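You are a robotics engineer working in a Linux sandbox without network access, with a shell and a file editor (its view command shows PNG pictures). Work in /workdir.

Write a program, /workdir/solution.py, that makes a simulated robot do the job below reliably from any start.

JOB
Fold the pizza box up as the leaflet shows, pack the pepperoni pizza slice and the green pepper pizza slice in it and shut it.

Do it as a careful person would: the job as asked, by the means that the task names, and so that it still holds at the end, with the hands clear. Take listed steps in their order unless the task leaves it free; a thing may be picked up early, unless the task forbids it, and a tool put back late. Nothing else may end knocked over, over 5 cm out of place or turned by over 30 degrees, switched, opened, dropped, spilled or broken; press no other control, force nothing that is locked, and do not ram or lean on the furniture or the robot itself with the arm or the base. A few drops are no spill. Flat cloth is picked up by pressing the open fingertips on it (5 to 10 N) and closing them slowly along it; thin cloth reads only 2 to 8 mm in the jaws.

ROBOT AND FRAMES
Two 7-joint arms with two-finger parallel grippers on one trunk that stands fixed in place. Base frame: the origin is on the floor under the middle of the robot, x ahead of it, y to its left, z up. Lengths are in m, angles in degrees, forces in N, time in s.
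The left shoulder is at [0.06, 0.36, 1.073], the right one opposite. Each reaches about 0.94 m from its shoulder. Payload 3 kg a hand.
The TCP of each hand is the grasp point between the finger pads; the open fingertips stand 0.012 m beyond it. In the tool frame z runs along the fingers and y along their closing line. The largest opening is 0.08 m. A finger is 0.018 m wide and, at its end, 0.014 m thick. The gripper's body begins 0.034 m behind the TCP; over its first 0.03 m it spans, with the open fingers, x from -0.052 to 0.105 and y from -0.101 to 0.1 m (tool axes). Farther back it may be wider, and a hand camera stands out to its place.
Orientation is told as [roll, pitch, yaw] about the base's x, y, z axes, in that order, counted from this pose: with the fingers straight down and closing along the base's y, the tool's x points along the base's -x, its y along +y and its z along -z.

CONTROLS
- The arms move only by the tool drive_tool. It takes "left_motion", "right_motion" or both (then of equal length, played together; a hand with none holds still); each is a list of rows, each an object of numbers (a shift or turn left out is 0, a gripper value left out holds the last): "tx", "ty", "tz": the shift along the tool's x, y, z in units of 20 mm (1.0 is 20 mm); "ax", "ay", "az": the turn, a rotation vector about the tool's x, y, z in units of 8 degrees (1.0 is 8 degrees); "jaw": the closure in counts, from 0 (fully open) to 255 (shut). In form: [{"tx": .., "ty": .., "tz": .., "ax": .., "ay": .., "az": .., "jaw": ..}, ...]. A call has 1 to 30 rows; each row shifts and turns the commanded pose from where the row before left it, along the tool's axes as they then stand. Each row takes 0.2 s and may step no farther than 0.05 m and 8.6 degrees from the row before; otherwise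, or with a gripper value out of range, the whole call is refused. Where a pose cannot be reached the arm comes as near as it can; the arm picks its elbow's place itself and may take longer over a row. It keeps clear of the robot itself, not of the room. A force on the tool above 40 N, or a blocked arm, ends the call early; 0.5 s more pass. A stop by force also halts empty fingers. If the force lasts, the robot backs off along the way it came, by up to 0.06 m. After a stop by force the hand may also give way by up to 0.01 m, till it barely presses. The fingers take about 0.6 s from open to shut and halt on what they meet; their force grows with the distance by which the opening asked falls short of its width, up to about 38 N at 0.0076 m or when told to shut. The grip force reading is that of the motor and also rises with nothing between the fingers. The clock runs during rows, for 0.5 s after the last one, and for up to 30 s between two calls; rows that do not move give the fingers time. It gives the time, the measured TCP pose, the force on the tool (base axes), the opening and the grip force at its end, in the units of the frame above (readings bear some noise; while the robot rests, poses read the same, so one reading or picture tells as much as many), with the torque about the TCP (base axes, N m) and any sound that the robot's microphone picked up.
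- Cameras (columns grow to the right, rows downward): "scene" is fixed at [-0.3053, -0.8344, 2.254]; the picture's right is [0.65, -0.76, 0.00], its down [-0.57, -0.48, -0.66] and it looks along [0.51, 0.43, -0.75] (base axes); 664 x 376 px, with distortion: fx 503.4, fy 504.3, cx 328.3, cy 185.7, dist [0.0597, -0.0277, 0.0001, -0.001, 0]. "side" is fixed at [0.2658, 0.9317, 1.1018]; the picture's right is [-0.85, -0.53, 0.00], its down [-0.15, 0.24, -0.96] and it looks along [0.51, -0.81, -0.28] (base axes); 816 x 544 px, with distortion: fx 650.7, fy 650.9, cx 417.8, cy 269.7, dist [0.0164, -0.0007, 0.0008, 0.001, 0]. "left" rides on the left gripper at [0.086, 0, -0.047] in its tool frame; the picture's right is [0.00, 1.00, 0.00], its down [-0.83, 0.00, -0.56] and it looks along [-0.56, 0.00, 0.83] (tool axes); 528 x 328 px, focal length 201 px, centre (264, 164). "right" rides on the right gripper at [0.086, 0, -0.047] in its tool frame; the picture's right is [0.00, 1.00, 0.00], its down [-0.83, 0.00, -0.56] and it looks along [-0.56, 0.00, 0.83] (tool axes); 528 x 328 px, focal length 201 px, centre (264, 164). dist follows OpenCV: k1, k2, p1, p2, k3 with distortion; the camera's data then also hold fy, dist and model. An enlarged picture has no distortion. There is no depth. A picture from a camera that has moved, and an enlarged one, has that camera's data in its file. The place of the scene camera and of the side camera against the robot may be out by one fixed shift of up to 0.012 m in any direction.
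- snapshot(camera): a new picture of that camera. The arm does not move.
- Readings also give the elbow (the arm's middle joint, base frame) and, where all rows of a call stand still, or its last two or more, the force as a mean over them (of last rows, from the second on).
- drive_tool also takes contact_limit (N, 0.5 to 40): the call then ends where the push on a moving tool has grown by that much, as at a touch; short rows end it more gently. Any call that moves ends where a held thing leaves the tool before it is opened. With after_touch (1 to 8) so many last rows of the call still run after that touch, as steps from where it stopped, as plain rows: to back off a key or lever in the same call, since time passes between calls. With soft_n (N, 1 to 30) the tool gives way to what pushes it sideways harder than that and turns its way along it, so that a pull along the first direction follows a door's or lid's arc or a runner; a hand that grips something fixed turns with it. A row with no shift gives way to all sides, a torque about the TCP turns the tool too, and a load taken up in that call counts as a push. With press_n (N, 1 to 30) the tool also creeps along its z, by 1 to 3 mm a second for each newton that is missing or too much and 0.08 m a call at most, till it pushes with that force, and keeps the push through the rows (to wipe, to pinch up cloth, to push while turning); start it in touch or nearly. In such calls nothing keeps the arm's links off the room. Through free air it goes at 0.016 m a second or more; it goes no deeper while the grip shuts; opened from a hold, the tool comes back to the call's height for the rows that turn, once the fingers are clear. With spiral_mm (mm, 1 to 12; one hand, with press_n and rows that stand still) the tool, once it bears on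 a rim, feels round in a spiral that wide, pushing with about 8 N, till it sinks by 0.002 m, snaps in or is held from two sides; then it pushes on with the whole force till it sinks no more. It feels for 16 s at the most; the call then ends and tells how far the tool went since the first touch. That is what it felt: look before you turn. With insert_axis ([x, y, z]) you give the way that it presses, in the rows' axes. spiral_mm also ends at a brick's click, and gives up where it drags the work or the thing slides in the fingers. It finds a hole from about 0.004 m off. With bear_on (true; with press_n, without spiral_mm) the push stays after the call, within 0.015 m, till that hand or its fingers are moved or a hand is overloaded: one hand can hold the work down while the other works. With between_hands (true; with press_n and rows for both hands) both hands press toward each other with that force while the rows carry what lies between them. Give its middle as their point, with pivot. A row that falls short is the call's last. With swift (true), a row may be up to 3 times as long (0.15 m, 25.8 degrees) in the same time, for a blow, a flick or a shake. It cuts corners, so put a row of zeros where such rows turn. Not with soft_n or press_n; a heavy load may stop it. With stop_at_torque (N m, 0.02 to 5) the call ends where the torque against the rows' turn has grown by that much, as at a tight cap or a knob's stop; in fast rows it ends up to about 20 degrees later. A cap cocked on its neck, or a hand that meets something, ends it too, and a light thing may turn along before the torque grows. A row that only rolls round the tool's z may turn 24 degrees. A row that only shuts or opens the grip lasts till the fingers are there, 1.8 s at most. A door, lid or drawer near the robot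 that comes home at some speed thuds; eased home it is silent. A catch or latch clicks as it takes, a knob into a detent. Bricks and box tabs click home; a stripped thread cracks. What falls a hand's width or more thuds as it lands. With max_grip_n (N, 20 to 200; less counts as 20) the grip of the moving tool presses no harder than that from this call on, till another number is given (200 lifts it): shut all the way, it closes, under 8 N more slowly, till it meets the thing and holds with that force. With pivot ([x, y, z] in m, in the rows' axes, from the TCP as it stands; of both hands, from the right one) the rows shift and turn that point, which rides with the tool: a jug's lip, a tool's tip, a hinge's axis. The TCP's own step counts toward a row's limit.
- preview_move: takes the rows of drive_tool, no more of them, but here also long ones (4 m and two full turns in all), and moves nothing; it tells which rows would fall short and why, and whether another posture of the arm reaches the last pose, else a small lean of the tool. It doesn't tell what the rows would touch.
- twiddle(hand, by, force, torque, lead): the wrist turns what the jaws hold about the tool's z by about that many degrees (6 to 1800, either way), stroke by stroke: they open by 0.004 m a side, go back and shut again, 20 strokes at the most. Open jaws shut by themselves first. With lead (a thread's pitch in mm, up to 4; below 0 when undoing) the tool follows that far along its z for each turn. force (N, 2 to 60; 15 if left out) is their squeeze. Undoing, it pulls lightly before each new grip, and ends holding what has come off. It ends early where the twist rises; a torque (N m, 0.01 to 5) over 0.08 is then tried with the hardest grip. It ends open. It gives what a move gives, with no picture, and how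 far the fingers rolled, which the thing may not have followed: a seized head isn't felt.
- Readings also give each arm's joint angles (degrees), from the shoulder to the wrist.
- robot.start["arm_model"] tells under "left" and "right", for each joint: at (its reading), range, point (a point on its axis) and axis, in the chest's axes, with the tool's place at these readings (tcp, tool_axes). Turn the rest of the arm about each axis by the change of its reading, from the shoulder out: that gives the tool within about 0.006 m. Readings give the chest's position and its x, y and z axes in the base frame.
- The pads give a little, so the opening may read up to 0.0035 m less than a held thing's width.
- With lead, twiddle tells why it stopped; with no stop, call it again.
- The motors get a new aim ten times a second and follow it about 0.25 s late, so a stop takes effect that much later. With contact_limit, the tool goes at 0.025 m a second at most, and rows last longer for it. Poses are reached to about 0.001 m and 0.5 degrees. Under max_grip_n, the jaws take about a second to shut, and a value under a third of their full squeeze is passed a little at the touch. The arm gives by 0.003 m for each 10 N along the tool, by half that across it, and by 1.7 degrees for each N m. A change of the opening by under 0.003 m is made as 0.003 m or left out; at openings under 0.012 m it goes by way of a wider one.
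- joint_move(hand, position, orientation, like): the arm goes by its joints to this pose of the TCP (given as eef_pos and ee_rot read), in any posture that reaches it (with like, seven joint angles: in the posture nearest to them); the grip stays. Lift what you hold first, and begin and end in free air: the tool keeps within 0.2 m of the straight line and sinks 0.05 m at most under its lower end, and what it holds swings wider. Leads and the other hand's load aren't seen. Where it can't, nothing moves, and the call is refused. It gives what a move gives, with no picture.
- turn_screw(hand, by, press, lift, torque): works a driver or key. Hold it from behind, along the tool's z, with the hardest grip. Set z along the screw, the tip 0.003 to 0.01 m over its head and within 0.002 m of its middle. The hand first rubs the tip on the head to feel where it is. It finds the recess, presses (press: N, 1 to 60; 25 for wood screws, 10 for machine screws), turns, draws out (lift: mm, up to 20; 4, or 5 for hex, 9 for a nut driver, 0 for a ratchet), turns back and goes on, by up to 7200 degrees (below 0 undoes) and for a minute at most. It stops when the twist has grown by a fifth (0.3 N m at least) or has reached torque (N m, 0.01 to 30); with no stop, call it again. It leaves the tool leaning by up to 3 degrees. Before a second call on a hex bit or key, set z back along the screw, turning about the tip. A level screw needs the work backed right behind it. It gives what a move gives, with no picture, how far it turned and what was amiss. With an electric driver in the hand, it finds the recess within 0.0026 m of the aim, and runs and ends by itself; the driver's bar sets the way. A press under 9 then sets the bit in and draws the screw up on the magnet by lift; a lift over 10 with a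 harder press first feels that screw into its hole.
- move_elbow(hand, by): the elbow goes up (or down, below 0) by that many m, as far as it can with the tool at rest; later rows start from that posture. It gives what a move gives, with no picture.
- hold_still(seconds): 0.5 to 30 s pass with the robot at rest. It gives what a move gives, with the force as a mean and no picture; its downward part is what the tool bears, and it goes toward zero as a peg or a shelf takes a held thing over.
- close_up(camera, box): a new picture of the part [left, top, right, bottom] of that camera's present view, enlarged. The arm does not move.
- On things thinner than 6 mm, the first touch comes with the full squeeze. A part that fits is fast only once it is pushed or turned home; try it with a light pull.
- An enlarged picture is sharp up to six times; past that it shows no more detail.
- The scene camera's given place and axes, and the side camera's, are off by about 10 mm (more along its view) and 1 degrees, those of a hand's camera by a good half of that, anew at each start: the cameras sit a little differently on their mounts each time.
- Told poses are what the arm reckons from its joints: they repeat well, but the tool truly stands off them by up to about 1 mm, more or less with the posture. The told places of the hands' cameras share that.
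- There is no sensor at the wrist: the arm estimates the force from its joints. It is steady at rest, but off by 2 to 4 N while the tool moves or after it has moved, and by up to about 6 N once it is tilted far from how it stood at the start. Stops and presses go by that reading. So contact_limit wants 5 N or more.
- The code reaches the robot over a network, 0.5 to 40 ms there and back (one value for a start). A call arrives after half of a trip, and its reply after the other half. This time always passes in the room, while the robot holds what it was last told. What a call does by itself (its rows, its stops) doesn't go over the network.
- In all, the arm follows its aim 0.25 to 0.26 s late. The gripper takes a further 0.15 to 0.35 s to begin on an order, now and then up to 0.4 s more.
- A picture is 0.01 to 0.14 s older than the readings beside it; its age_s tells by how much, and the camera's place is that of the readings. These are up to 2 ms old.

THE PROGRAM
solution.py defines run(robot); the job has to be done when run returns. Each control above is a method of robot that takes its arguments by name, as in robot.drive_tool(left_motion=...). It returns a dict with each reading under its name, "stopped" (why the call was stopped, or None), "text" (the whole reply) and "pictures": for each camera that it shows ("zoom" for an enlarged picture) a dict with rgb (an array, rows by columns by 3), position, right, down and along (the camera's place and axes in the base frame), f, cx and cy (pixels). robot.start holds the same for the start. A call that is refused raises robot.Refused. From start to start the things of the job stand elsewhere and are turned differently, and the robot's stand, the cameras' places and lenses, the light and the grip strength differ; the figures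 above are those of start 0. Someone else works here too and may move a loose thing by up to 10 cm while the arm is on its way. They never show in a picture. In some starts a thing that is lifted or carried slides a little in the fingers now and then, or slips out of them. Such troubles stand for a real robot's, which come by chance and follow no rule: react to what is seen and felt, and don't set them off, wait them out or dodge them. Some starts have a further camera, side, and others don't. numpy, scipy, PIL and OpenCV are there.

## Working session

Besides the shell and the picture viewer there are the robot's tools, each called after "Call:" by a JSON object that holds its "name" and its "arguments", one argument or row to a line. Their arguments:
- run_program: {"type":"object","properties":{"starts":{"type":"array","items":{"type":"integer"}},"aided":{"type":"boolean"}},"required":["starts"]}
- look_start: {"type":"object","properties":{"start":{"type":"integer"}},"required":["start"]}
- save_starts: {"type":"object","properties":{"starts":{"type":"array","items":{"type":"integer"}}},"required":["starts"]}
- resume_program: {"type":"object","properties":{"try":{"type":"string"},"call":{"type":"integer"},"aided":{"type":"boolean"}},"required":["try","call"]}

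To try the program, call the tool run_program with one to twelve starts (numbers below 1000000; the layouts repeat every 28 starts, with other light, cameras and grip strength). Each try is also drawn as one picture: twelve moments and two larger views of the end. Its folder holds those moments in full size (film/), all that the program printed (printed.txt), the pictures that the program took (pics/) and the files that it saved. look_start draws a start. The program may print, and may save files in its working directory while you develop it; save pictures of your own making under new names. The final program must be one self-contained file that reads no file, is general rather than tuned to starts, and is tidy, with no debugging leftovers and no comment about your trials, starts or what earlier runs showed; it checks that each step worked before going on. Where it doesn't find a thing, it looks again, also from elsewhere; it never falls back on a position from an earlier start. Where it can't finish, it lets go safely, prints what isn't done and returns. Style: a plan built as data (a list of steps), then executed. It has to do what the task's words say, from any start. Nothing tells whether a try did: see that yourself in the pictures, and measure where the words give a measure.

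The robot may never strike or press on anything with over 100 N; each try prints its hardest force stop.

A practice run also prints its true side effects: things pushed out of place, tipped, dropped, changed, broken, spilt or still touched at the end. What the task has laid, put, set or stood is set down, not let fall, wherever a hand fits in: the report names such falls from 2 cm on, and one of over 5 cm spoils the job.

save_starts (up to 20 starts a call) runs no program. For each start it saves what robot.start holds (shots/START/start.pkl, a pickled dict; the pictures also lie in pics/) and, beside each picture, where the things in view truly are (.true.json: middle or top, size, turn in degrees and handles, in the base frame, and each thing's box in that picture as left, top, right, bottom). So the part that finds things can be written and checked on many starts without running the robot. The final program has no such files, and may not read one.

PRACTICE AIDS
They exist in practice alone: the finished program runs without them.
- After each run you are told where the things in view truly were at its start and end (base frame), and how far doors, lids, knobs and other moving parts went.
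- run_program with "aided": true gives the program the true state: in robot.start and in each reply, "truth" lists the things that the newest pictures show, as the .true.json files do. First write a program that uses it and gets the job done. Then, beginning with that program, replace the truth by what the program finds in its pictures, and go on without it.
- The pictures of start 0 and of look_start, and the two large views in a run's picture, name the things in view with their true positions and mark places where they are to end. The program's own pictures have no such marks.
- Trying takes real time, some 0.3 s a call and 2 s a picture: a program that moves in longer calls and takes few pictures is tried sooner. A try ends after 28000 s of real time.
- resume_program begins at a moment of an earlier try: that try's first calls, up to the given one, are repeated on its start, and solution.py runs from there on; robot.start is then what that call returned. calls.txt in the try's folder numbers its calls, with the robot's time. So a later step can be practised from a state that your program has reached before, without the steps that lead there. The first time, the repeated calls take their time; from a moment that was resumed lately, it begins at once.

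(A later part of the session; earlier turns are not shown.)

Call:
{"name": "run_program", "arguments": {
  "starts": [1012,1021,1023,1027,1009,1011,1013,1015,1017,1018],
  "aided": true
}}

```text
start 1012: the program ran to its end; ended at 1208 s after 646 calls; force stops 0; side effects: none; picture: runs/130_start1012/film.png
truly, at the start (base frame, m): pizza box middle [0.681, 0.253, 0.741], turned 29.0 degrees; pepperoni pizza slice middle [0.693, -0.055, 0.761], turned -88.0 degrees; pizza box inside top [0.68, 0.255, 0.743], turned 29.0 degrees; green pepper pizza slice middle [0.853, -0.057, 0.761], turned -93.0 degrees; pizza box left back ear middle [0.521, 0.302, 0.741], turned to 0.0 degrees (shut 90.0, open 0.0); pizza box left lid wing middle [0.471, 0.41, 0.741], turned to 0.0 degrees (shut 90.0, open 0.0); serving board middle [0.773, -0.056, 0.746], turned -91.0 degrees; pizza box back wall middle [0.622, 0.359, 0.741], turned to -0.0 degrees (shut 90.0, open 0.0); pizza box lid middle [0.565, 0.459, 0.741], turned to 0.0 degrees (shut 90.0, open 0.0); pizza box left side middle [0.58, 0.197, 0.741], turned to 0.0 degrees (shut 90.0, open 0.0); pizza box lid flap middle [0.511, 0.556, 0.741], turned to 0.0 degrees (shut 90.0, open 0.0); pizza box left front ear middle [0.64, 0.09, 0.741], turned to -0.0 degrees (shut 90.0, open 0.0); pizza box right lid wing middle [0.656, 0.514, 0.741], turned to 0.0 degrees (shut 90.0, open 0.0); pizza box right back ear middle [0.723, 0.415, 0.741], turned to 0.0 degrees (shut 90.0, open 0.0); pizza box inner wall middle [0.767, 0.101, 0.741], turned to 0.0 degrees (shut 90.0, open 0.0); pizza box wall top middle [0.754, 0.124, 0.741], turned to -0.0 degrees (shut 90.0, open 0.0)
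truly, at the end (base frame, m): pizza box middle [0.581, 0.142, 0.741], turned 84.0 degrees; pepperoni pizza slice middle [0.537, 0.146, 0.752], turned -6.0 degrees; pizza box inside top [0.58, 0.142, 0.743], turned 84.0 degrees; green pepper pizza slice middle [0.611, 0.138, 0.752], turned -7.0 degrees; pizza box wall top middle [0.674, 0.132, 0.79], turned to 78.8 degrees (shut 90.0, open 0.0); pizza box left side middle [0.571, 0.051, 0.766], turned to 89.9 degrees (shut 90.0, open 0.0); pizza box right side middle [0.591, 0.233, 0.766], turned to 89.8 degrees (shut 90.0, open 0.0); pizza box inner wall middle [0.67, 0.132, 0.767], turned to 100.2 degrees (shut 90.0, open 0.0); pizza box left back ear middle [0.479, 0.088, 0.765], turned to 85.3 degrees (shut 90.0, open 0.0); pizza box right back ear middle [0.493, 0.217, 0.766], turned to 85.2 degrees (shut 90.0, open 0.0); pizza box front wall middle [0.677, 0.131, 0.766], turned to 89.5 degrees (shut 90.0, open 0.0); pizza box back wall middle [0.465, 0.155, 0.755], turned to 34.0 degrees (shut 90.0, open 0.0); pizza box left front ear middle [0.667, 0.07, 0.766], turned to 89.6 degrees (shut 90.0, open 0.0); pizza box right front ear middle [0.681, 0.194, 0.766], turned to 89.6 degrees (shut 90.0, open 0.0); pizza box lid middle [0.369, 0.165, 0.818], turned to -1.5 degrees (shut 90.0, open 0.0); pizza box left lid wing middle [0.364, 0.068, 0.833], turned to 57.3 degrees (shut 90.0, open 0.0)
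truly, parts that move: pizza box left back ear turns from 90 (shut) to 0 (open) degrees: 0 at the start, -10.1 to 142.1 on the way, 85.3 at the end; pizza box left lid wing turns from 90 (shut) to 0 (open) degrees: 0 at the start, -0.2 to 98.8 on the way, 57.3 at the end; pizza box back wall turns from 90 (shut) to 0 (open) degrees: -0 at the start, -0.2 to 90.5 on the way, 34 at the end; pizza box lid turns from 90 (shut) to 0 (open) degrees: 0 at the start, -2 to 2.3 on the way, -1.5 at the end; pizza box left side turns from 90 (shut) to 0 (open) degrees: 0 at the start, 0 to 139.4 on the way, 89.9 at the end; pizza box lid flap turns from 90 (shut) to 0 (open) degrees: 0 at the start, 0 to 112.6 on the way, 65.8 at the end; pizza box left front ear turns from 90 (shut) to 0 (open) degrees: -0 at the start, -10.2 to 147.5 on the way, 89.6 at the end; pizza box right lid wing turns from 90 (shut) to 0 (open) degrees: 0 at the start, 0 to 98.9 on the way, 57.2 at the end

start 1021: the program ran to its end; ended at 1126 s after 603 calls; force stops 0; side effects: none; picture: runs/130_start1021/film.png
truly, at the start (base frame, m): pizza box middle [0.649, 0.226, 0.741], turned 24.0 degrees; pepperoni pizza slice middle [0.865, -0.125, 0.761], turned 123.0 degrees; pizza box inside top [0.649, 0.228, 0.743], turned 24.0 degrees; green pepper pizza slice middle [0.726, -0.205, 0.761], turned 118.0 degrees; pizza box back wall middle [0.6, 0.336, 0.741], turned to -0.0 degrees (shut 90.0, open 0.0); pizza box right side middle [0.755, 0.273, 0.741], turned to 0.0 degrees (shut 90.0, open 0.0); pizza box right back ear middle [0.706, 0.383, 0.741], turned to 0.0 degrees (shut 90.0, open 0.0); pizza box left side middle [0.544, 0.179, 0.741], turned to 0.0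 degrees (shut 90.0, open 0.0); pizza box left back ear middle [0.495, 0.289, 0.741], turned to 0.0 degrees (shut 90.0, open 0.0); pizza box front wall middle [0.698, 0.116, 0.741], turned to -0.0 degrees (shut 90.0, open 0.0); pizza box lid middle [0.553, 0.442, 0.741], turned to 0.0 degrees (shut 90.0, open 0.0); pizza box right lid wing middle [0.649, 0.488, 0.741], turned to 0.0 degrees (shut 90.0, open 0.0); pizza box wall top middle [0.709, 0.091, 0.741], turned to -0.0 degrees (shut 90.0, open 0.0); pizza box right front ear middle [0.805, 0.161, 0.741], turned to -0.0 degrees (shut 90.0, open 0.0); pizza box left lid wing middle [0.455, 0.402, 0.741], turned to 0.0 degrees (shut 90.0, open 0.0); pizza box left front ear middle [0.593, 0.067, 0.741], turned to -0.0 degrees (shut 90.0, open 0.0)
truly, at the end (base frame, m): pizza box middle [0.631, 0.09, 0.741], turned 85.0 degrees; pepperoni pizza slice middle [0.662, 0.089, 0.752], turned 175.0 degrees; pizza box inside top [0.629, 0.09, 0.743], turned 85.0 degrees; green pepper pizza slice middle [0.585, 0.092, 0.752], turned 175.0 degrees; pizza box wall top middle [0.724, 0.082, 0.79], turned to 78.9 degrees (shut 90.0, open 0.0); pizza box right side middle [0.639, 0.181, 0.766], turned to 89.8 degrees (shut 90.0, open 0.0); pizza box left side middle [0.623, -0.001, 0.766], turned to 90.0 degrees (shut 90.0, open 0.0); pizza box inner wall middle [0.72, 0.082, 0.767], turned to 100.0 degrees (shut 90.0, open 0.0); pizza box front wall middle [0.727, 0.081, 0.766], turned to 89.5 degrees (shut 90.0, open 0.0); pizza box right back ear middle [0.542, 0.163, 0.766], turned to 85.0 degrees (shut 90.0, open 0.0); pizza box left back ear middle [0.53, 0.034, 0.765], turned to 85.2 degrees (shut 90.0, open 0.0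); pizza box right front ear middle [0.73, 0.144, 0.766], turned to 89.6 degrees (shut 90.0, open 0.0); pizza box back wall middle [0.515, 0.1, 0.755], turned to 33.2 degrees (shut 90.0, open 0.0); pizza box left front ear middle [0.719, 0.02, 0.766], turned to 89.6 degrees (shut 90.0, open 0.0); pizza box lid middle [0.418, 0.109, 0.817], turned to -1.0 degrees (shut 90.0, open 0.0); pizza box right lid wing middle [0.432, 0.205, 0.832], turned to 57.4 degrees (shut 90.0, open 0.0)
truly, parts that move: pizza box back wall turns from 90 (shut) to 0 (open) degrees: -0 at the start, -0.3 to 90.6 on the way, 33.2 at the end; pizza box right side turns from 90 (shut) to 0 (open) degrees: 0 at the start, 0 to 140 on the way, 89.8 at the end; pizza box right back ear turns from 90 (shut) to 0 (open) degrees: 0 at the start, -11.4 to 141.6 on the way, 85 at the end; pizza box left side turns from 90 (shut) to 0 (open) degrees: 0 at the start, 0 to 139.1 on the way, 90 at the end; pizza box left back ear turns from 90 (shut) to 0 (open) degrees: 0 at the start, -9.4 to 144.3 on the way, 85.2 at the end; pizza box front wall turns from 90 (shut) to 0 (open) degrees: -0 at the start, -0.1 to 90.7 on the way, 89.5 at the end; pizza box lid turns from 90 (shut) to 0 (open) degrees: 0 at the start, -1.4 to 5.9 on the way, -1 at the end; pizza box right lid wing turns from 90 (shut) to 0 (open) degrees: 0 at the start, -0.2 to 99.2 on the way, 57.4 at the end

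start 1023: the program ran to its end; ended at 1129 s after 532 calls; force stops 0; side effects: green pepper pizza slice was let fall 4 cm into its place; picture: runs/130_start1023/film.png
truly, at the start (base frame, m): pizza box middle [0.615, 0.069, 0.741], turned -13.0 degrees; pepperoni pizza slice middle [0.801, -0.428, 0.761], turned 32.0 degrees; pizza box inside top [0.616, 0.071, 0.743], turned -13.0 degrees; green pepper pizza slice middle [0.723, -0.288, 0.761], turned 27.0 degrees; pizza box left front ear middle [0.476, -0.024, 0.741], turned to -0.0 degrees (shut 90.0, open 0.0); pizza box left side middle [0.503, 0.095, 0.741], turned to 0.0 degrees (shut 90.0, open 0.0); pizza box left back ear middle [0.53, 0.212, 0.741], turned to 0.0 degrees (shut 90.0, open 0.0); pizza box front wall middle [0.589, -0.048, 0.741], turned to -0.0 degrees (shut 90.0, open 0.0); pizza box wall top middle [0.582, -0.075, 0.741], turned to -0.0 degrees (shut 90.0, open 0.0); pizza box inner wall middle [0.576, -0.101, 0.741], turned to 0.0 degrees (shut 90.0, open 0.0); pizza box back wall middle [0.642, 0.187, 0.741], turned to -0.0 degrees (shut 90.0, open 0.0)
truly, at the end (base frame, m): pizza box middle [0.629, 0.089, 0.741], turned 85.0 degrees; pepperoni pizza slice middle [0.801, -0.428, 0.761], turned 32.0 degrees; pizza box inside top [0.627, 0.089, 0.743], turned 85.0 degrees; green pepper pizza slice middle [0.579, 0.042, 0.78], turned -4.0 degrees; pizza box right lid wing middle [0.428, 0.203, 0.831], turned to 57.1 degrees (shut 90.0, open 0.0); pizza box lid flap middle [0.34, 0.112, 0.883], turned to 65.4 degrees (shut 90.0, open 0.0)
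truly, parts that move: pizza box left front ear turns from 90 (shut) to 0 (open) degrees: -0 at the start, -8.5 to 146.9 on the way, 89.6 at the end; pizza box left side turns from 90 (shut) to 0 (open) degrees: 0 at the start, 0 to 138.6 on the way, 89.9 at the end; pizza box left back ear turns from 90 (shut) to 0 (open) degrees: 0 at the start, -8.5 to 143.3 on the way, 85.2 at the end; pizza box front wall turns from 90 (shut) to 0 (open) degrees: -0 at the start, -0.1 to 90.7 on the way, 89.5 at the end; pizza box wall top turns from 90 (shut) to 0 (open) degrees: -0 at the start, -0 to 95.6 on the way, 81.7 at the end; pizza box inner wall turns from 90 (shut) to 0 (open) degrees: 0 at the start, 0 to 109.6 on the way, 97.4 at the end; pizza box back wall turns from 90 (shut) to 0 (open) degrees: -0 at the start, -0.2 to 89.4 on the way, 33.6 at the end; pizza box left lid wing turns from 90 (shut) to 0 (open) degrees: 0 at the start, 0 to 99.2 on the way, 57.5 at the end

start 1027: the program ran to its end; ended at 1194 s after 628 calls; force stops 0; side effects: none; picture: runs/130_start1027/film.png
truly, at the start (base frame, m): pizza box middle [0.687, 0.23, 0.741], turned -5.0 degrees; pepperoni pizza slice middle [0.906, -0.234, 0.761], turned 62.0 degrees; pizza box inside top [0.687, 0.232, 0.743], turned -5.0 degrees; green pepper pizza slice middle [0.77, -0.151, 0.761], turned 57.0 degrees; pizza box left back ear middle [0.583, 0.36, 0.741], turned to 0.0 degrees (shut 90.0, open 0.0); pizza box left side middle [0.572, 0.241, 0.741], turned to 0.0 degrees (shut 90.0, open 0.0); pizza box back wall middle [0.698, 0.351, 0.741], turned to -0.0 degrees (shut 90.0, open 0.0); pizza box left lid wing middle [0.603, 0.478, 0.741], turned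 to 0.0 degrees (shut 90.0, open 0.0); pizza box left front ear middle [0.561, 0.119, 0.741], turned to -0.0 degrees (shut 90.0, open 0.0); pizza box lid middle [0.708, 0.466, 0.741], turned to 0.0 degrees (shut 90.0, open 0.0); pizza box front wall middle [0.677, 0.11, 0.741], turned to -0.0 degrees (shut 90.0, open 0.0); pizza box right back ear middle [0.813, 0.34, 0.741], turned to 0.0 degrees (shut 90.0, open 0.0); pizza box right side middle [0.802, 0.22, 0.741], turned to 0.0 degrees (shut 90.0, open 0.0); pizza box wall top middle [0.674, 0.083, 0.741], turned to -0.0 degrees (shut 90.0, open 0.0); pizza box inner wall middle [0.672, 0.056, 0.741], turned to 0.0 degrees (shut 90.0, open 0.0); pizza box right lid wing middle [0.814, 0.46, 0.741], turned to 0.0 degrees (shut 90.0, open 0.0)
truly, at the end (base frame, m): pizza box middle [0.65, 0.071, 0.741], turned 83.0 degrees; pepperoni pizza slice middle [0.681, 0.067, 0.752], turned 173.0 degrees; pizza box inside top [0.649, 0.072, 0.743], turned 83.0 degrees; green pepper pizza slice middle [0.604, 0.077, 0.752], turned 173.0 degrees; pizza box wall top middle [0.743, 0.06, 0.79], turned to 79.6 degrees (shut 90.0, open 0.0); pizza box left side middle [0.639, -0.019, 0.766], turned to 89.9 degrees (shut 90.0, open 0.0); pizza box right side middle [0.661, 0.162, 0.766], turned to 90.0 degrees (shut 90.0, open 0.0); pizza box inner wall middle [0.739, 0.061, 0.767], turned to 99.4 degrees (shut 90.0, open 0.0); pizza box front wall middle [0.746, 0.06, 0.766], turned to 89.5 degrees (shut 90.0, open 0.0); pizza box left back ear middle [0.548, 0.019, 0.765], turned to 85.3 degrees (shut 90.0, open 0.0); pizza box right back ear middle [0.563, 0.147, 0.765], turned to 85.4 degrees (shut 90.0, open 0.0); pizza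 box back wall middle [0.535, 0.085, 0.755], turned to 34.4 degrees (shut 90.0, open 0.0); pizza box left front ear middle [0.736, -0.002, 0.766], turned to 89.6 degrees (shut 90.0, open 0.0); pizza box right front ear middle [0.751, 0.122, 0.766], turned to 89.6 degrees (shut 90.0, open 0.0); pizza box lid middle [0.438, 0.097, 0.818], turned to -1.9 degrees (shut 90.0, open 0.0); pizza box left lid wing middle [0.432, 0.0, 0.833], turned to 57.4 degrees (shut 90.0, open 0.0)
truly, parts that move: pizza box left back ear turns from 90 (shut) to 0 (open) degrees: 0 at the start, -14.4 to 143.3 on the way, 85.3 at the end; pizza box left side turns from 90 (shut) to 0 (open) degrees: 0 at the start, 0 to 142.8 on the way, 89.9 at the end; pizza box back wall turns from 90 (shut) to 0 (open) degrees: -0 at the start, -0.2 to 90.5 on the way, 34.4 at the end; pizza box left lid wing turns from 90 (shut) to 0 (open) degrees: 0 at the start, 0 to 99.1 on the way, 57.4 at the end; pizza box left front ear turns from 90 (shut) to 0 (open) degrees: -0 at the start, -14.1 to 145.4 on the way, 89.6 at the end; pizza box lid turns from 90 (shut) to 0 (open) degrees: 0 at the start, -1.9 to 4.1 on the way, -1.9 at the end; pizza box front wall turns from 90 (shut) to 0 (open) degrees: -0 at the start, -0 to 90.7 on the way, 89.5 at the end; pizza box right back ear turns from 90 (shut) to 0 (open) degrees: 0 at the start, -18.6 to 141.5 on the way, 85.4 at the end

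start 1009: the program ran to its end; ended at 624 s after 297 calls; force stops 1, the hardest at 40 N; side effects: none; picture: runs/130_start1009/film.png
truly, at the start (base frame, m): pizza box middle [0.642, 0.086, 0.741], turned -3.0 degrees; pepperoni pizza slice middle [0.617, -0.292, 0.761], turned -115.0 degrees; pizza box inside top [0.642, 0.088, 0.743], turned -3.0 degrees; green pepper pizza slice middle [0.758, -0.368, 0.761], turned -120.0 degrees; serving board middle [0.688, -0.33, 0.746], turned -118.0 degrees; pizza box left side middle [0.526, 0.092, 0.741], turned to 0.0 degrees (shut 90.0, open 0.0); pizza box left front ear middle [0.521, -0.03, 0.741], turned to -0.0 degrees (shut 90.0, open 0.0); pizza box left back ear middle [0.532, 0.212, 0.741], turned to 0.0 degrees (shut 90.0, open 0.0); pizza box inner wall middle [0.633, -0.089, 0.741], turned to 0.0 degrees (shut 90.0, open 0.0); pizza box wall top middle [0.635, -0.062, 0.741], turned to -0.0 degrees (shut 90.0, open 0.0); pizza box front wall middle [0.636, -0.034, 0.741], turned to -0.0 degrees (shut 90.0, open 0.0); pizza box back wall middle [0.648, 0.207, 0.741], turned to -0.0 degrees (shut 90.0, open 0.0)
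truly, at the end (base frame, m): pizza box middle [0.648, 0.087, 0.742], turned -3.0 degrees; pepperoni pizza slice middle [0.617, -0.292, 0.761], turned -115.0 degrees; pizza box inside top [0.648, 0.088, 0.743], turned -3.0 degrees; green pepper pizza slice middle [0.758, -0.368, 0.761], turned -120.0 degrees; pizza box left lid wing middle [0.553, 0.331, 0.742], turned to 0.4 degrees (shut 90.0, open 0.0)
truly, parts that move: pizza box left side turns from 90 (shut) to 0 (open) degrees: 0 at the start, 0 to 138.9 on the way, 82.3 at the end; pizza box left front ear turns from 90 (shut) to 0 (open) degrees: -0 at the start, -9.2 to 147.5 on the way, 87.2 at the end; pizza box left back ear turns from 90 (shut) to 0 (open) degrees: 0 at the start, -9.1 to 143.7 on the way, 84.9 at the end; pizza box inner wall turns from 90 (shut) to 0 (open) degrees: 0 at the start, 0 to 96.5 on the way, 47.4 at the end; pizza box wall top turns from 90 (shut) to 0 (open) degrees: -0 at the start, -0 to 73.3 on the way, 36.3 at the end; pizza box front wall turns from 90 (shut) to 0 (open) degrees: -0 at the start, -0.1 to 90.9 on the way, 51.8 at the end; pizza box back wall turns from 90 (shut) to 0 (open) degrees: -0 at the start, -0.4 to 3.1 on the way, -0 at the end; pizza box left lid wing turns from 90 (shut) to 0 (open) degrees: 0 at the start, 0 to 0.4 on the way, 0.4 at the end

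start 1011: the program ran to its end; ended at 1212 s after 645 calls; force stops 0; side effects: none; picture: runs/130_start1011/film.png
truly, at the start (base frame, m): pizza box middle [0.7, 0.199, 0.741], turned -8.0 degrees; pepperoni pizza slice middle [0.737, -0.216, 0.761], turned -95.0 degrees; pizza box inside top [0.7, 0.2, 0.743], turned -8.0 degrees; green pepper pizza slice middle [0.896, -0.24, 0.761], turned -100.0 degrees; pizza box left side middle [0.585, 0.214, 0.741], turned to 0.0 degrees (shut 90.0, open 0.0); pizza box left front ear middle [0.569, 0.093, 0.741], turned to -0.0 degrees (shut 90.0, open 0.0); pizza box left back ear middle [0.602, 0.333, 0.741], turned to 0.0 degrees (shut 90.0, open 0.0); pizza box front wall middle [0.684, 0.079, 0.741], turned to -0.0 degrees (shut 90.0, open 0.0); pizza box back wall middle [0.716, 0.318, 0.741], turned to -0.0 degrees (shut 90.0, open 0.0); pizza box wall top middle [0.68, 0.052, 0.741], turned to -0.0 degrees (shut 90.0, open 0.0); serving board middle [0.817, -0.228, 0.746], turned -98.0 degrees; pizza box left lid wing middle [0.627, 0.45, 0.741], turned to 0.0 degrees (shut 90.0, open 0.0); pizza box inner wall middle [0.676, 0.025, 0.741], turned to 0.0 degrees (shut 90.0, open 0.0); pizza box lid middle [0.731, 0.433, 0.741], turned to 0.0 degrees (shut 90.0, open 0.0); pizza box right side middle [0.815, 0.183, 0.741], turned to 0.0 degrees (shut 90.0, open 0.0)
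truly, at the end (base frame, m): pizza box middle [0.658, 0.055, 0.741], turned 83.0 degrees; pepperoni pizza slice middle [0.614, 0.059, 0.752], turned -7.0 degrees; pizza box inside top [0.656, 0.055, 0.743], turned 83.0 degrees; green pepper pizza slice middle [0.689, 0.047, 0.752], turned -8.0 degrees; pizza box wall top middle [0.751, 0.043, 0.79], turned to 79.5 degrees (shut 90.0, open 0.0); pizza box left side middle [0.647, -0.036, 0.766], turned to 89.9 degrees (shut 90.0, open 0.0); pizza box right side middle [0.669, 0.146, 0.766], turned to 89.8 degrees (shut 90.0, open 0.0); pizza box inner wall middle [0.747, 0.044, 0.767], turned to 99.5 degrees (shut 90.0, open 0.0); pizza box front wall middle [0.754, 0.043, 0.766], turned to 89.5 degrees (shut 90.0, open 0.0); pizza box left back ear middle [0.555, 0.002, 0.765], turned to 85.2 degrees (shut 90.0, open 0.0); pizza box right back ear middle [0.571, 0.13, 0.766], turned to 85.1 degrees (shut 90.0, open 0.0); pizza box left front ear middle [0.743, -0.019, 0.766], turned to 89.6 degrees (shut 90.0, open 0.0); pizza box back wall middle [0.542, 0.069, 0.755], turned to 34.0 degrees (shut 90.0, open 0.0); pizza box right front ear middle [0.758, 0.105, 0.766], turned to 89.6 degrees (shut 90.0, open 0.0); pizza box lid middle [0.446, 0.08, 0.817], turned to -1.8 degrees (shut 90.0, open 0.0); pizza box left lid wing middle [0.44, -0.017, 0.832], turned to 57.4 degrees (shut 90.0, open 0.0)
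truly, parts that move: pizza box left side turns from 90 (shut) to 0 (open) degrees: 0 at the start, 0 to 141.7 on the way, 89.9 at the end; pizza box left front ear turns from 90 (shut) to 0 (open) degrees: -0 at the start, -12 to 148 on the way, 89.6 at the end; pizza box left back ear turns from 90 (shut) to 0 (open) degrees: 0 at the start, -12.3 to 143 on the way, 85.2 at the end; pizza box front wall turns from 90 (shut) to 0 (open) degrees: -0 at the start, -0 to 90.7 on the way, 89.5 at the end; pizza box back wall turns from 90 (shut) to 0 (open) degrees: -0 at the start, -0.2 to 90.5 on the way, 34 at the end; pizza box wall top turns from 90 (shut) to 0 (open) degrees: -0 at the start, -0 to 92.5 on the way, 79.5 at the end; pizza box left lid wing turns from 90 (shut) to 0 (open) degrees: 0 at the start, -0.1 to 99.1 on the way, 57.4 at the end; pizza box inner wall turns from 90 (shut) to 0 (open) degrees: 0 at the start, 0 to 112.4 on the way, 99.5 at the end

start 1013: the program ran to its end; ended at 1183 s after 620 calls; force stops 0; side effects: pepper slice was dropped, not set down; green pepper pizza slice was let fall 5 cm into its place; picture: runs/130_start1013/film.png
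truly, at the start (base frame, m): pizza box middle [0.66, 0.252, 0.741], turned -19.0 degrees; pepperoni pizza slice middle [0.703, -0.234, 0.761], turned -13.0 degrees; pizza box inside top [0.661, 0.254, 0.743], turned -19.0 degrees; green pepper pizza slice middle [0.747, -0.08, 0.761], turned -18.0 degrees; pizza box left side middle [0.551, 0.291, 0.741], turned to 0.0 degrees (shut 90.0, open 0.0); pizza box left front ear middle [0.511, 0.175, 0.741], turned to -0.0 degrees (shut 90.0, open 0.0); pizza box left back ear middle [0.591, 0.404, 0.741], turned to 0.0 degrees (shut 90.0, open 0.0); pizza box front wall middle [0.62, 0.138, 0.741], turned to -0.0 degrees (shut 90.0, open 0.0); pizza box back wall middle [0.7, 0.366, 0.741], turned to -0.0 degrees (shut 90.0, open 0.0); pizza box wall top middle [0.611, 0.113, 0.741], turned to -0.0 degrees (shut 90.0, open 0.0); pizza box inner wall middle [0.602, 0.087, 0.741], turned to 0.0 degrees (shut 90.0, open 0.0); pizza box left lid wing middle [0.64, 0.513, 0.741], turned to 0.0 degrees (shut 90.0, open 0.0); serving board middle [0.725, -0.157, 0.746], turned -16.0 degrees; pizza box right side middle [0.769, 0.214, 0.741], turned to 0.0 degrees (shut 90.0, open 0.0); pizza box lid middle [0.739, 0.475, 0.741], turned to 0.0 degrees (shut 90.0, open 0.0); pizza box right front ear middle [0.729, 0.099, 0.741], turned to -0.0 degrees (shut 90.0, open 0.0)
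truly, at the end (base frame, m): pizza box middle [0.61, 0.12, 0.741], turned 85.0 degrees; pepperoni pizza slice middle [0.566, 0.123, 0.752], turned -5.0 degrees; pizza box inside top [0.608, 0.12, 0.743], turned 85.0 degrees; green pepper pizza slice middle [0.641, 0.11, 0.752], turned -5.0 degrees; pizza box left side middle [0.602, 0.029, 0.766], turned to 89.8 degrees (shut 90.0, open 0.0); pizza box left front ear middle [0.698, 0.05, 0.766], turned to 89.6 degrees (shut 90.0, open 0.0); pizza box wall top middle [0.703, 0.112, 0.79], turned to 80.0 degrees (shut 90.0, open 0.0); pizza box inner wall middle [0.7, 0.112, 0.767], turned to 99.0 degrees (shut 90.0, open 0.0); pizza box front wall middle [0.707, 0.112, 0.766], turned to 89.5 degrees (shut 90.0, open 0.0); pizza box left back ear middle [0.51, 0.064, 0.766], turned to 85.4 degrees (shut 90.0, open 0.0); pizza box right front ear middle [0.709, 0.174, 0.766], turned to 89.6 degrees (shut 90.0, open 0.0); pizza box back wall middle [0.494, 0.13, 0.756], turned to 36.1 degrees (shut 90.0, open 0.0); pizza box right side middle [0.618, 0.211, 0.766], turned to 90.0 degrees (shut 90.0, open 0.0); pizza box right back ear middle [0.521, 0.193, 0.765], turned to 85.6 degrees (shut 90.0, open 0.0); pizza box left lid wing middle [0.397, 0.041, 0.835], turned to 56.9 degrees (shut 90.0, open 0.0); serving board middle [0.725, -0.157, 0.746], turned -16.0 degrees
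truly, parts that move: pizza box left side turns from 90 (shut) to 0 (open) degrees: 0 at the start, 0 to 140.2 on the way, 89.8 at the end; pizza box left front ear turns from 90 (shut) to 0 (open) degrees: -0 at the start, -11.8 to 147.2 on the way, 89.6 at the end; pizza box left back ear turns from 90 (shut) to 0 (open) degrees: 0 at the start, -11.8 to 144.9 on the way, 85.4 at the end; pizza box front wall turns from 90 (shut) to 0 (open) degrees: -0 at the start, -0.1 to 90.8 on the way, 89.5 at the end; pizza box back wall turns from 90 (shut) to 0 (open) degrees: -0 at the start, -0.2 to 90.5 on the way, 36.1 at the end; pizza box wall top turns from 90 (shut) to 0 (open) degrees: -0 at the start, -0 to 94.9 on the way, 80 at the end; pizza box inner wall turns from 90 (shut) to 0 (open) degrees: 0 at the start, 0 to 109.9 on the way, 99 at the end; pizza box left lid wing turns from 90 (shut) to 0 (open) degrees: 0 at the start, 0 to 98.3 on the way, 56.9 at the end

start 1015: the program ran to its end; ended at 1147 s after 592 calls; force stops 0; side effects: pepperoni slice was dropped, not set down; pepper slice was dropped, not set down; pepperoni pizza slice was let fall 7 cm into its place; green pepper pizza slice was let fall 7 cm into its place; picture: runs/130_start1015/film.png
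truly, at the start (base frame, m): pizza box middle [0.629, 0.203, 0.741], turned 28.0 degrees; pepperoni pizza slice middle [0.847, -0.062, 0.761], turned 142.0 degrees; pizza box inside top [0.628, 0.204, 0.743], turned 28.0 degrees; green pepper pizza slice middle [0.743, -0.183, 0.761], turned 137.0 degrees; pizza box lid middle [0.517, 0.411, 0.741], turned to 0.0 degrees (shut 90.0, open 0.0); pizza box back wall middle [0.572, 0.309, 0.741], turned to -0.0 degrees (shut 90.0, open 0.0); pizza box right lid wing middle [0.609, 0.464, 0.741], turned to 0.0 degrees (shut 90.0, open 0.0); pizza box right back ear middle [0.674, 0.363, 0.741], turned to 0.0 degrees (shut 90.0, open 0.0); pizza box left lid wing middle [0.423, 0.364, 0.741], turned to 0.0 degrees (shut 90.0, open 0.0); pizza box left back ear middle [0.471, 0.254, 0.741], turned to 0.0 degrees (shut 90.0, open 0.0); pizza box lid flap middle [0.465, 0.509, 0.741], turned to 0.0 degrees (shut 90.0, open 0.0); pizza box left front ear middle [0.586, 0.04, 0.741], turned to -0.0 degrees (shut 90.0, open 0.0); pizza box right side middle [0.731, 0.258, 0.741], turned to 0.0 degrees (shut 90.0, open 0.0); pizza box left side middle [0.527, 0.148, 0.741], turned to 0.0 degrees (shut 90.0, open 0.0); serving board middle [0.795, -0.123, 0.746], turned 139.0 degrees; pizza box inner wall middle [0.712, 0.049, 0.741], turned to -0.0 degrees (shut 90.0, open 0.0)
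truly, at the end (base frame, m): pizza box middle [0.632, 0.09, 0.741], turned 85.0 degrees; pepperoni pizza slice middle [0.66, 0.085, 0.752], turned 176.0 degrees; pizza box inside top [0.63, 0.09, 0.743], turned 85.0 degrees; green pepper pizza slice middle [0.584, 0.076, 0.752], turned 175.0 degrees; pizza box wall top middle [0.725, 0.082, 0.79], turned to 80.1 degrees (shut 90.0, open 0.0); pizza box left side middle [0.624, -0.001, 0.766], turned to 90.0 degrees (shut 90.0, open 0.0); pizza box left front ear middle [0.72, 0.02, 0.766], turned to 89.6 degrees (shut 90.0, open 0.0); pizza box inner wall middle [0.721, 0.083, 0.767], turned to 98.9 degrees (shut 90.0, open 0.0); pizza box front wall middle [0.728, 0.082, 0.766], turned to 89.5 degrees (shut 90.0, open 0.0); pizza box right front ear middle [0.73, 0.145, 0.766], turned to 89.6 degrees (shut 90.0, open 0.0); pizza box left back ear middle [0.531, 0.033, 0.765], turned to 85.5 degrees (shut 90.0, open 0.0); pizza box right side middle [0.639, 0.181, 0.766], turned to 89.7 degrees (shut 90.0, open 0.0); pizza box back wall middle [0.515, 0.099, 0.755], turned to 33.4 degrees (shut 90.0, open 0.0); pizza box right back ear middle [0.541, 0.162, 0.766], turned to 84.8 degrees (shut 90.0, open 0.0); pizza box left lid wing middle [0.416, 0.01, 0.832], turned to 57.5 degrees (shut 90.0, open 0.0); pizza box lid middle [0.418, 0.107, 0.817], turned to -1.1 degrees (shut 90.0, open 0.0)
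truly, parts that move: pizza box lid turns from 90 (shut) to 0 (open) degrees: 0 at the start, -1.6 to 2.3 on the way, -1.1 at the end; pizza box back wall turns from 90 (shut) to 0 (open) degrees: -0 at the start, -0.3 to 90.5 on the way, 33.4 at the end; pizza box right lid wing turns from 90 (shut) to 0 (open) degrees: 0 at the start, 0 to 99 on the way, 57.3 at the end; pizza box right back ear turns from 90 (shut) to 0 (open) degrees: 0 at the start, -13.1 to 141.3 on the way, 84.8 at the end; pizza box left lid wing turns from 90 (shut) to 0 (open) degrees: 0 at the start, 0 to 99.1 on the way, 57.5 at the end; pizza box left back ear turns from 90 (shut) to 0 (open) degrees: 0 at the start, -4.9 to 145 on the way, 85.5 at the end; pizza box lid flap turns from 90 (shut) to 0 (open) degrees: 0 at the start, 0 to 112.7 on the way, 65.7 at the end; pizza box left front ear turns from 90 (shut) to 0 (open) degrees: -0 at the start, -5 to 145.3 on the way, 89.6 at the end

start 1017: the program ran to its end; ended at 1140 s after 602 calls; force stops 0; side effects: none; picture: runs/130_start1017/film.png
truly, at the start (base frame, m): pizza box middle [0.651, 0.179, 0.741], turned -22.0 degrees; pepperoni pizza slice middle [0.733, -0.26, 0.761], turned 46.0 degrees; pizza box inside top [0.652, 0.181, 0.743], turned -22.0 degrees; green pepper pizza slice middle [0.624, -0.143, 0.761], turned 41.0 degrees; pizza box left back ear middle [0.589, 0.334, 0.741], turned to 0.0 degrees (shut 90.0, open 0.0); pizza box back wall middle [0.697, 0.291, 0.741], turned to -0.0 degrees (shut 90.0, open 0.0); pizza box left side middle [0.544, 0.223, 0.741], turned to 0.0 degrees (shut 90.0, open 0.0); serving board middle [0.678, -0.201, 0.746], turned 43.0 degrees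; pizza box left lid wing middle [0.643, 0.441, 0.741], turned to 0.0 degrees (shut 90.0, open 0.0); pizza box lid middle [0.74, 0.398, 0.741], turned to 0.0 degrees (shut 90.0, open 0.0); pizza box right back ear middle [0.803, 0.247, 0.741], turned to 0.0 degrees (shut 90.0, open 0.0); pizza box right side middle [0.758, 0.136, 0.741], turned to 0.0 degrees (shut 90.0, open 0.0); pizza box left front ear middle [0.498, 0.11, 0.741], turned to -0.0 degrees (shut 90.0, open 0.0); pizza box right lid wing middle [0.839, 0.361, 0.741], turned to 0.0 degrees (shut 90.0, open 0.0); pizza box front wall middle [0.606, 0.068, 0.741], turned to -0.0 degrees (shut 90.0, open 0.0); pizza box wall top middle [0.595, 0.042, 0.741], turned to -0.0 degrees (shut 90.0, open 0.0)
truly, at the end (base frame, m): pizza box middle [0.571, 0.121, 0.741], turned 80.0 degrees; pepperoni pizza slice middle [0.601, 0.113, 0.752], turned 170.0 degrees; pizza box inside top [0.569, 0.121, 0.743], turned 80.0 degrees; green pepper pizza slice middle [0.525, 0.128, 0.752], turned 170.0 degrees; pizza box wall top middle [0.663, 0.105, 0.79], turned to 80.2 degrees (shut 90.0, open 0.0); pizza box right side middle [0.586, 0.211, 0.766], turned to 89.8 degrees (shut 90.0, open 0.0); pizza box left side middle [0.555, 0.031, 0.766], turned to 90.1 degrees (shut 90.0, open 0.0); pizza box inner wall middle [0.659, 0.105, 0.767], turned to 98.9 degrees (shut 90.0, open 0.0); pizza box front wall middle [0.666, 0.104, 0.766], turned to 89.5 degrees (shut 90.0, open 0.0); pizza box right back ear middle [0.488, 0.201, 0.766], turned to 85.1 degrees (shut 90.0, open 0.0); pizza box left back ear middle [0.466, 0.074, 0.765], turned to 85.6 degrees (shut 90.0, open 0.0); pizza box back wall middle [0.456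, 0.141, 0.755], turned to 34.4 degrees (shut 90.0, open 0.0); pizza box right front ear middle [0.673, 0.166, 0.766], turned to 89.6 degrees (shut 90.0, open 0.0); pizza box left front ear middle [0.652, 0.043, 0.765], turned to 89.6 degrees (shut 90.0, open 0.0); pizza box lid middle [0.361, 0.158, 0.819], turned to -1.0 degrees (shut 90.0, open 0.0); pizza box right lid wing middle [0.384, 0.252, 0.834], turned to 57.4 degrees (shut 90.0, open 0.0)
truly, parts that move: pizza box left back ear turns from 90 (shut) to 0 (open) degrees: 0 at the start, -10.2 to 146.1 on the way, 85.6 at the end; pizza box back wall turns from 90 (shut) to 0 (open) degrees: -0 at the start, -0.3 to 90.6 on the way, 34.4 at the end; pizza box left side turns from 90 (shut) to 0 (open) degrees: 0 at the start, 0 to 139.4 on the way, 90.1 at the end; pizza box left lid wing turns from 90 (shut) to 0 (open) degrees: 0 at the start, 0 to 98.7 on the way, 57.2 at the end; pizza box lid turns from 90 (shut) to 0 (open) degrees: 0 at the start, -1.4 to 5.3 on the way, -1 at the end; pizza box right back ear turns from 90 (shut) to 0 (open) degrees: 0 at the start, -9.1 to 143 on the way, 85.1 at the end; pizza box right side turns from 90 (shut) to 0 (open) degrees: 0 at the start, 0 to 138.9 on the way, 89.8 at the end; pizza box left front ear turns from 90 (shut) to 0 (open) degrees: -0 at the start, -10.2 to 146 on the way, 89.6 at the end

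start 1018: the program ran to its end; ended at 1238 s after 660 calls; force stops 0; side effects: none; picture: runs/130_start1018/film.png
truly, at the start (base frame, m): pizza box middle [0.714, 0.094, 0.741], turned 1.0 degrees; pepperoni pizza slice middle [0.701, -0.192, 0.761], turned -93.0 degrees; pizza box inside top [0.714, 0.095, 0.743], turned 1.0 degrees; green pepper pizza slice middle [0.86, -0.208, 0.761], turned -98.0 degrees; pizza box left back ear middle [0.597, 0.213, 0.741], turned to 0.0 degrees (shut 90.0, open 0.0); pizza box left side middle [0.598, 0.093, 0.741], turned to 0.0 degrees (shut 90.0, open 0.0); pizza box back wall middle [0.713, 0.215, 0.741], turned to -0.0 degrees (shut 90.0, open 0.0); pizza box left lid wing middle [0.606, 0.332, 0.741], turned to 0.0 degrees (shut 90.0, open 0.0); pizza box lid middle [0.712, 0.33, 0.741], turned to 0.0 degrees (shut 90.0, open 0.0); pizza box left front ear middle [0.599, -0.03, 0.741], turned to -0.0 degrees (shut 90.0, open 0.0); pizza box front wall middle [0.715, -0.027, 0.741], turned to -0.0 degrees (shut 90.0, open 0.0); pizza box right back ear middle [0.828, 0.215, 0.741], turned to 0.0 degrees (shut 90.0, open 0.0); pizza box right side middle [0.829, 0.095, 0.741], turned to 0.0 degrees (shut 90.0, open 0.0); pizza box wall top middle [0.715, -0.054, 0.741], turned to -0.0 degrees (shut 90.0, open 0.0); pizza box inner wall middle [0.715, -0.081, 0.741], turned to 0.0 degrees (shut 90.0, open 0.0); serving board middle [0.78, -0.2, 0.746], turned -96.0 degrees
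truly, at the end (base frame, m): pizza box middle [0.63, 0.094, 0.741], turned 86.0 degrees; pepperoni pizza slice middle [0.586, 0.096, 0.752], turned -3.0 degrees; pizza box inside top [0.628, 0.094, 0.743], turned 86.0 degrees; green pepper pizza slice middle [0.66, 0.088, 0.752], turned -4.0 degrees; pizza box wall top middle [0.723, 0.087, 0.79], turned to 80.5 degrees (shut 90.0, open 0.0); pizza box left side middle [0.624, 0.002, 0.766], turned to 89.8 degrees (shut 90.0, open 0.0); pizza box right side middle [0.636, 0.185, 0.766], turned to 89.9 degrees (shut 90.0, open 0.0); pizza box inner wall middle [0.719, 0.088, 0.767], turned to 98.5 degrees (shut 90.0, open 0.0); pizza box left back ear middle [0.53, 0.035, 0.766], turned to 85.1 degrees (shut 90.0, open 0.0); pizza box right back ear middle [0.539, 0.164, 0.765], turned to 85.3 degrees (shut 90.0, open 0.0); pizza box front wall middle [0.727, 0.087, 0.766], turned to 89.5 degrees (shut 90.0, open 0.0); pizza box back wall middle [0.514, 0.101, 0.755], turned to 34.1 degrees (shut 90.0, open 0.0); pizza box left front ear middle [0.719, 0.025, 0.766], turned to 89.6 degrees (shut 90.0, open 0.0); pizza box right front ear middle [0.727, 0.15, 0.766], turned to 89.6 degrees (shut 90.0, open 0.0); pizza box lid middle [0.417, 0.108, 0.817], turned to -1.8 degrees (shut 90.0, open 0.0); pizza box left lid wing middle [0.416, 0.01, 0.832], turned to 57.1 degrees (shut 90.0, open 0.0)
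truly, parts that move: pizza box left back ear turns from 90 (shut) to 0 (open) degrees: 0 at the start, -13.6 to 141.2 on the way, 85.1 at the end; pizza box left side turns from 90 (shut) to 0 (open) degrees: 0 at the start, 0 to 142.4 on the way, 89.8 at the end; pizza box back wall turns from 90 (shut) to 0 (open) degrees: -0 at the start, -0.4 to 89.7 on the way, 34.1 at the end; pizza box left lid wing turns from 90 (shut) to 0 (open) degrees: 0 at the start, 0 to 98.5 on the way, 57.1 at the end; pizza box lid turns from 90 (shut) to 0 (open) degrees: 0 at the start, -2.2 to 4.7 on the way, -1.8 at the end; pizza box left front ear turns from 90 (shut) to 0 (open) degrees: -0 at the start, -13.3 to 145.9 on the way, 89.6 at the end; pizza box front wall turns from 90 (shut) to 0 (open) degrees: -0 at the start, -0 to 90.6 on the way, 89.5 at the end; pizza box right back ear turns from 90 (shut) to 0 (open) degrees: 0 at the start, -7.7 to 145.2 on the way, 85.3 at the end
```

```bash
cd /workdir && grep -nE "^STATE|STOP|Could not|Not done" runs/130_start1009/log.txt | cut -c1-230; echo; grep -nE "DROP|LIES|SLICE|FALLEN|Could not|HEMMED|STOP" runs/130_start1023/log.txt | cut -c1-170 | grep -A22 "DROP 0.77"
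```

```text
1:STATE 8 gauge the left camera
3:STATE 19 fold up one side
12:STATE 88 fold up the other side
20:STATE 157 gauge the right camera
23:STATE 168 fold in the back ears
29:STATE 195 fold in the front ears
35:STATE 223 roll the front wall over the ears and lock it
37:STOP 240 drive_tool stopped in row 9 (right hand): the force on the tool passed  [(array([ 1., -3., -1.]), 15.0)]
38:Could not roll the front wall over the ears and lock it: stopped in row 9 (right hand): the force on the tool passed its limit at 40 N (the readings are from after the stop); the commanded pose is now the measured one.
39:STATE 253 roll the front wall over the ears and lock it
42:STATE 255 roll the front wall over the ears and lock it
44:Could not roll the front wall over the ears and lock it: the box is not where it was.
45:STATE 265 roll the front wall over the ears and lock it
48:STATE 267 roll the front wall over the ears and lock it
51:Could not roll the front wall over the ears and lock it: the box is not where it was.
52:STATE 277 roll the front wall over the ears and lock it
55:STATE 279 roll the front wall over the ears and lock it
58:Could not roll the front wall over the ears and lock it: the box is not where it was.
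59:STATE 289 roll the front wall over the ears and lock it
62:Not done: roll the front wall over the ears and lock it; raise the back wall and the lid; bend the lid's flap; bend the lid's right wing; bend the lid's left wing; pack one slice; pack the other slice; swing the lid over with i

96:DROP 0.77 False
99:FALLEN 0.24 0.34 [-376.1  -97.7   81.1] [12.3  2. ]
100:SLICE green pepper [ 630.4 -238.2  757. ] 118.49999999999999 0.24 err [  70.8 -275.9  -23.   122.5]
101:FALLEN 0.31 0.37 [-385.6   56.3   31.1] [-38.7 -11.6]
102:SLICE green pepper [ 544.  -286.3  766. ] 106.5 0.31 err [ -12.  -329.9  -14.   110.5]
103:FALLEN 0.34 0.39 [-423.6 -261.    53.3] [2.9 9.4]
104:SLICE green pepper [ 526.8 -157.5  757. ] 91.5 0.34 err [ -38.2 -202.7  -23.    95.5]
105:FALLEN 0.32 0.36 [ 185.1 -117.9   -5. ] [-1.9 -8.5]
106:SLICE green pepper [742.4 246.2 757. ] 163.5 0.32 err [148.8 215.1 -23.  167.5]
107:FALLEN 0.34 0.37 [-300.    78.3   44.6] [-29.7 -18.3]
108:SLICE green pepper [ 528.1 -204.   766. ] 93.00000000000001 0.34 err [ -33.7 -248.9  -14.    97. ]
109:LIES box [-52.  46.  40.] -90 board [ 34. 439.] -33 tilt 26
110:Could not pack one slice: the green pepper slice is not to be seen.
114:FALLEN 0.24 0.34 [-373.8  -97.6   80.9] [12.   2.2]
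115:SLICE green pepper [ 630.4 -238.2  757. ] 118.49999999999999 0.24 err [  70.8 -275.9  -23.   122.5]
116:FALLEN 0.31 0.37 [-408.5   44.    71.6] [27.1 -1.7]
117:SLICE green pepper [ 535.5 -227.6  766. ] 105.00000000000001 0.31 err [ -24.6 -271.9  -14.   109. ]
118:FALLEN 0.34 0.37 [-317.5   63.4   92. ] [  7.6 -23.8]
119:SLICE green pepper [ 527.  -157.5  757. ] 91.5 0.34 err [ -37.9 -202.7  -23.    95.5]
120:FALLEN 0.30 0.35 [127.3 117.   93.7] [-11.   30.7]
121:SLICE green pepper [733.5 239.9 766. ] 165.0 0.30 err [140.3 208.2 -14.  169. ]
122:FALLEN 0.34 0.38 [-299.9   80.7   27.1] [39.9 15.1]
123:SLICE green pepper [ 527.1 -204.   766. ] 94.50000000000001 0.34 err [ -34.7 -249.   -14.    98.5]
```

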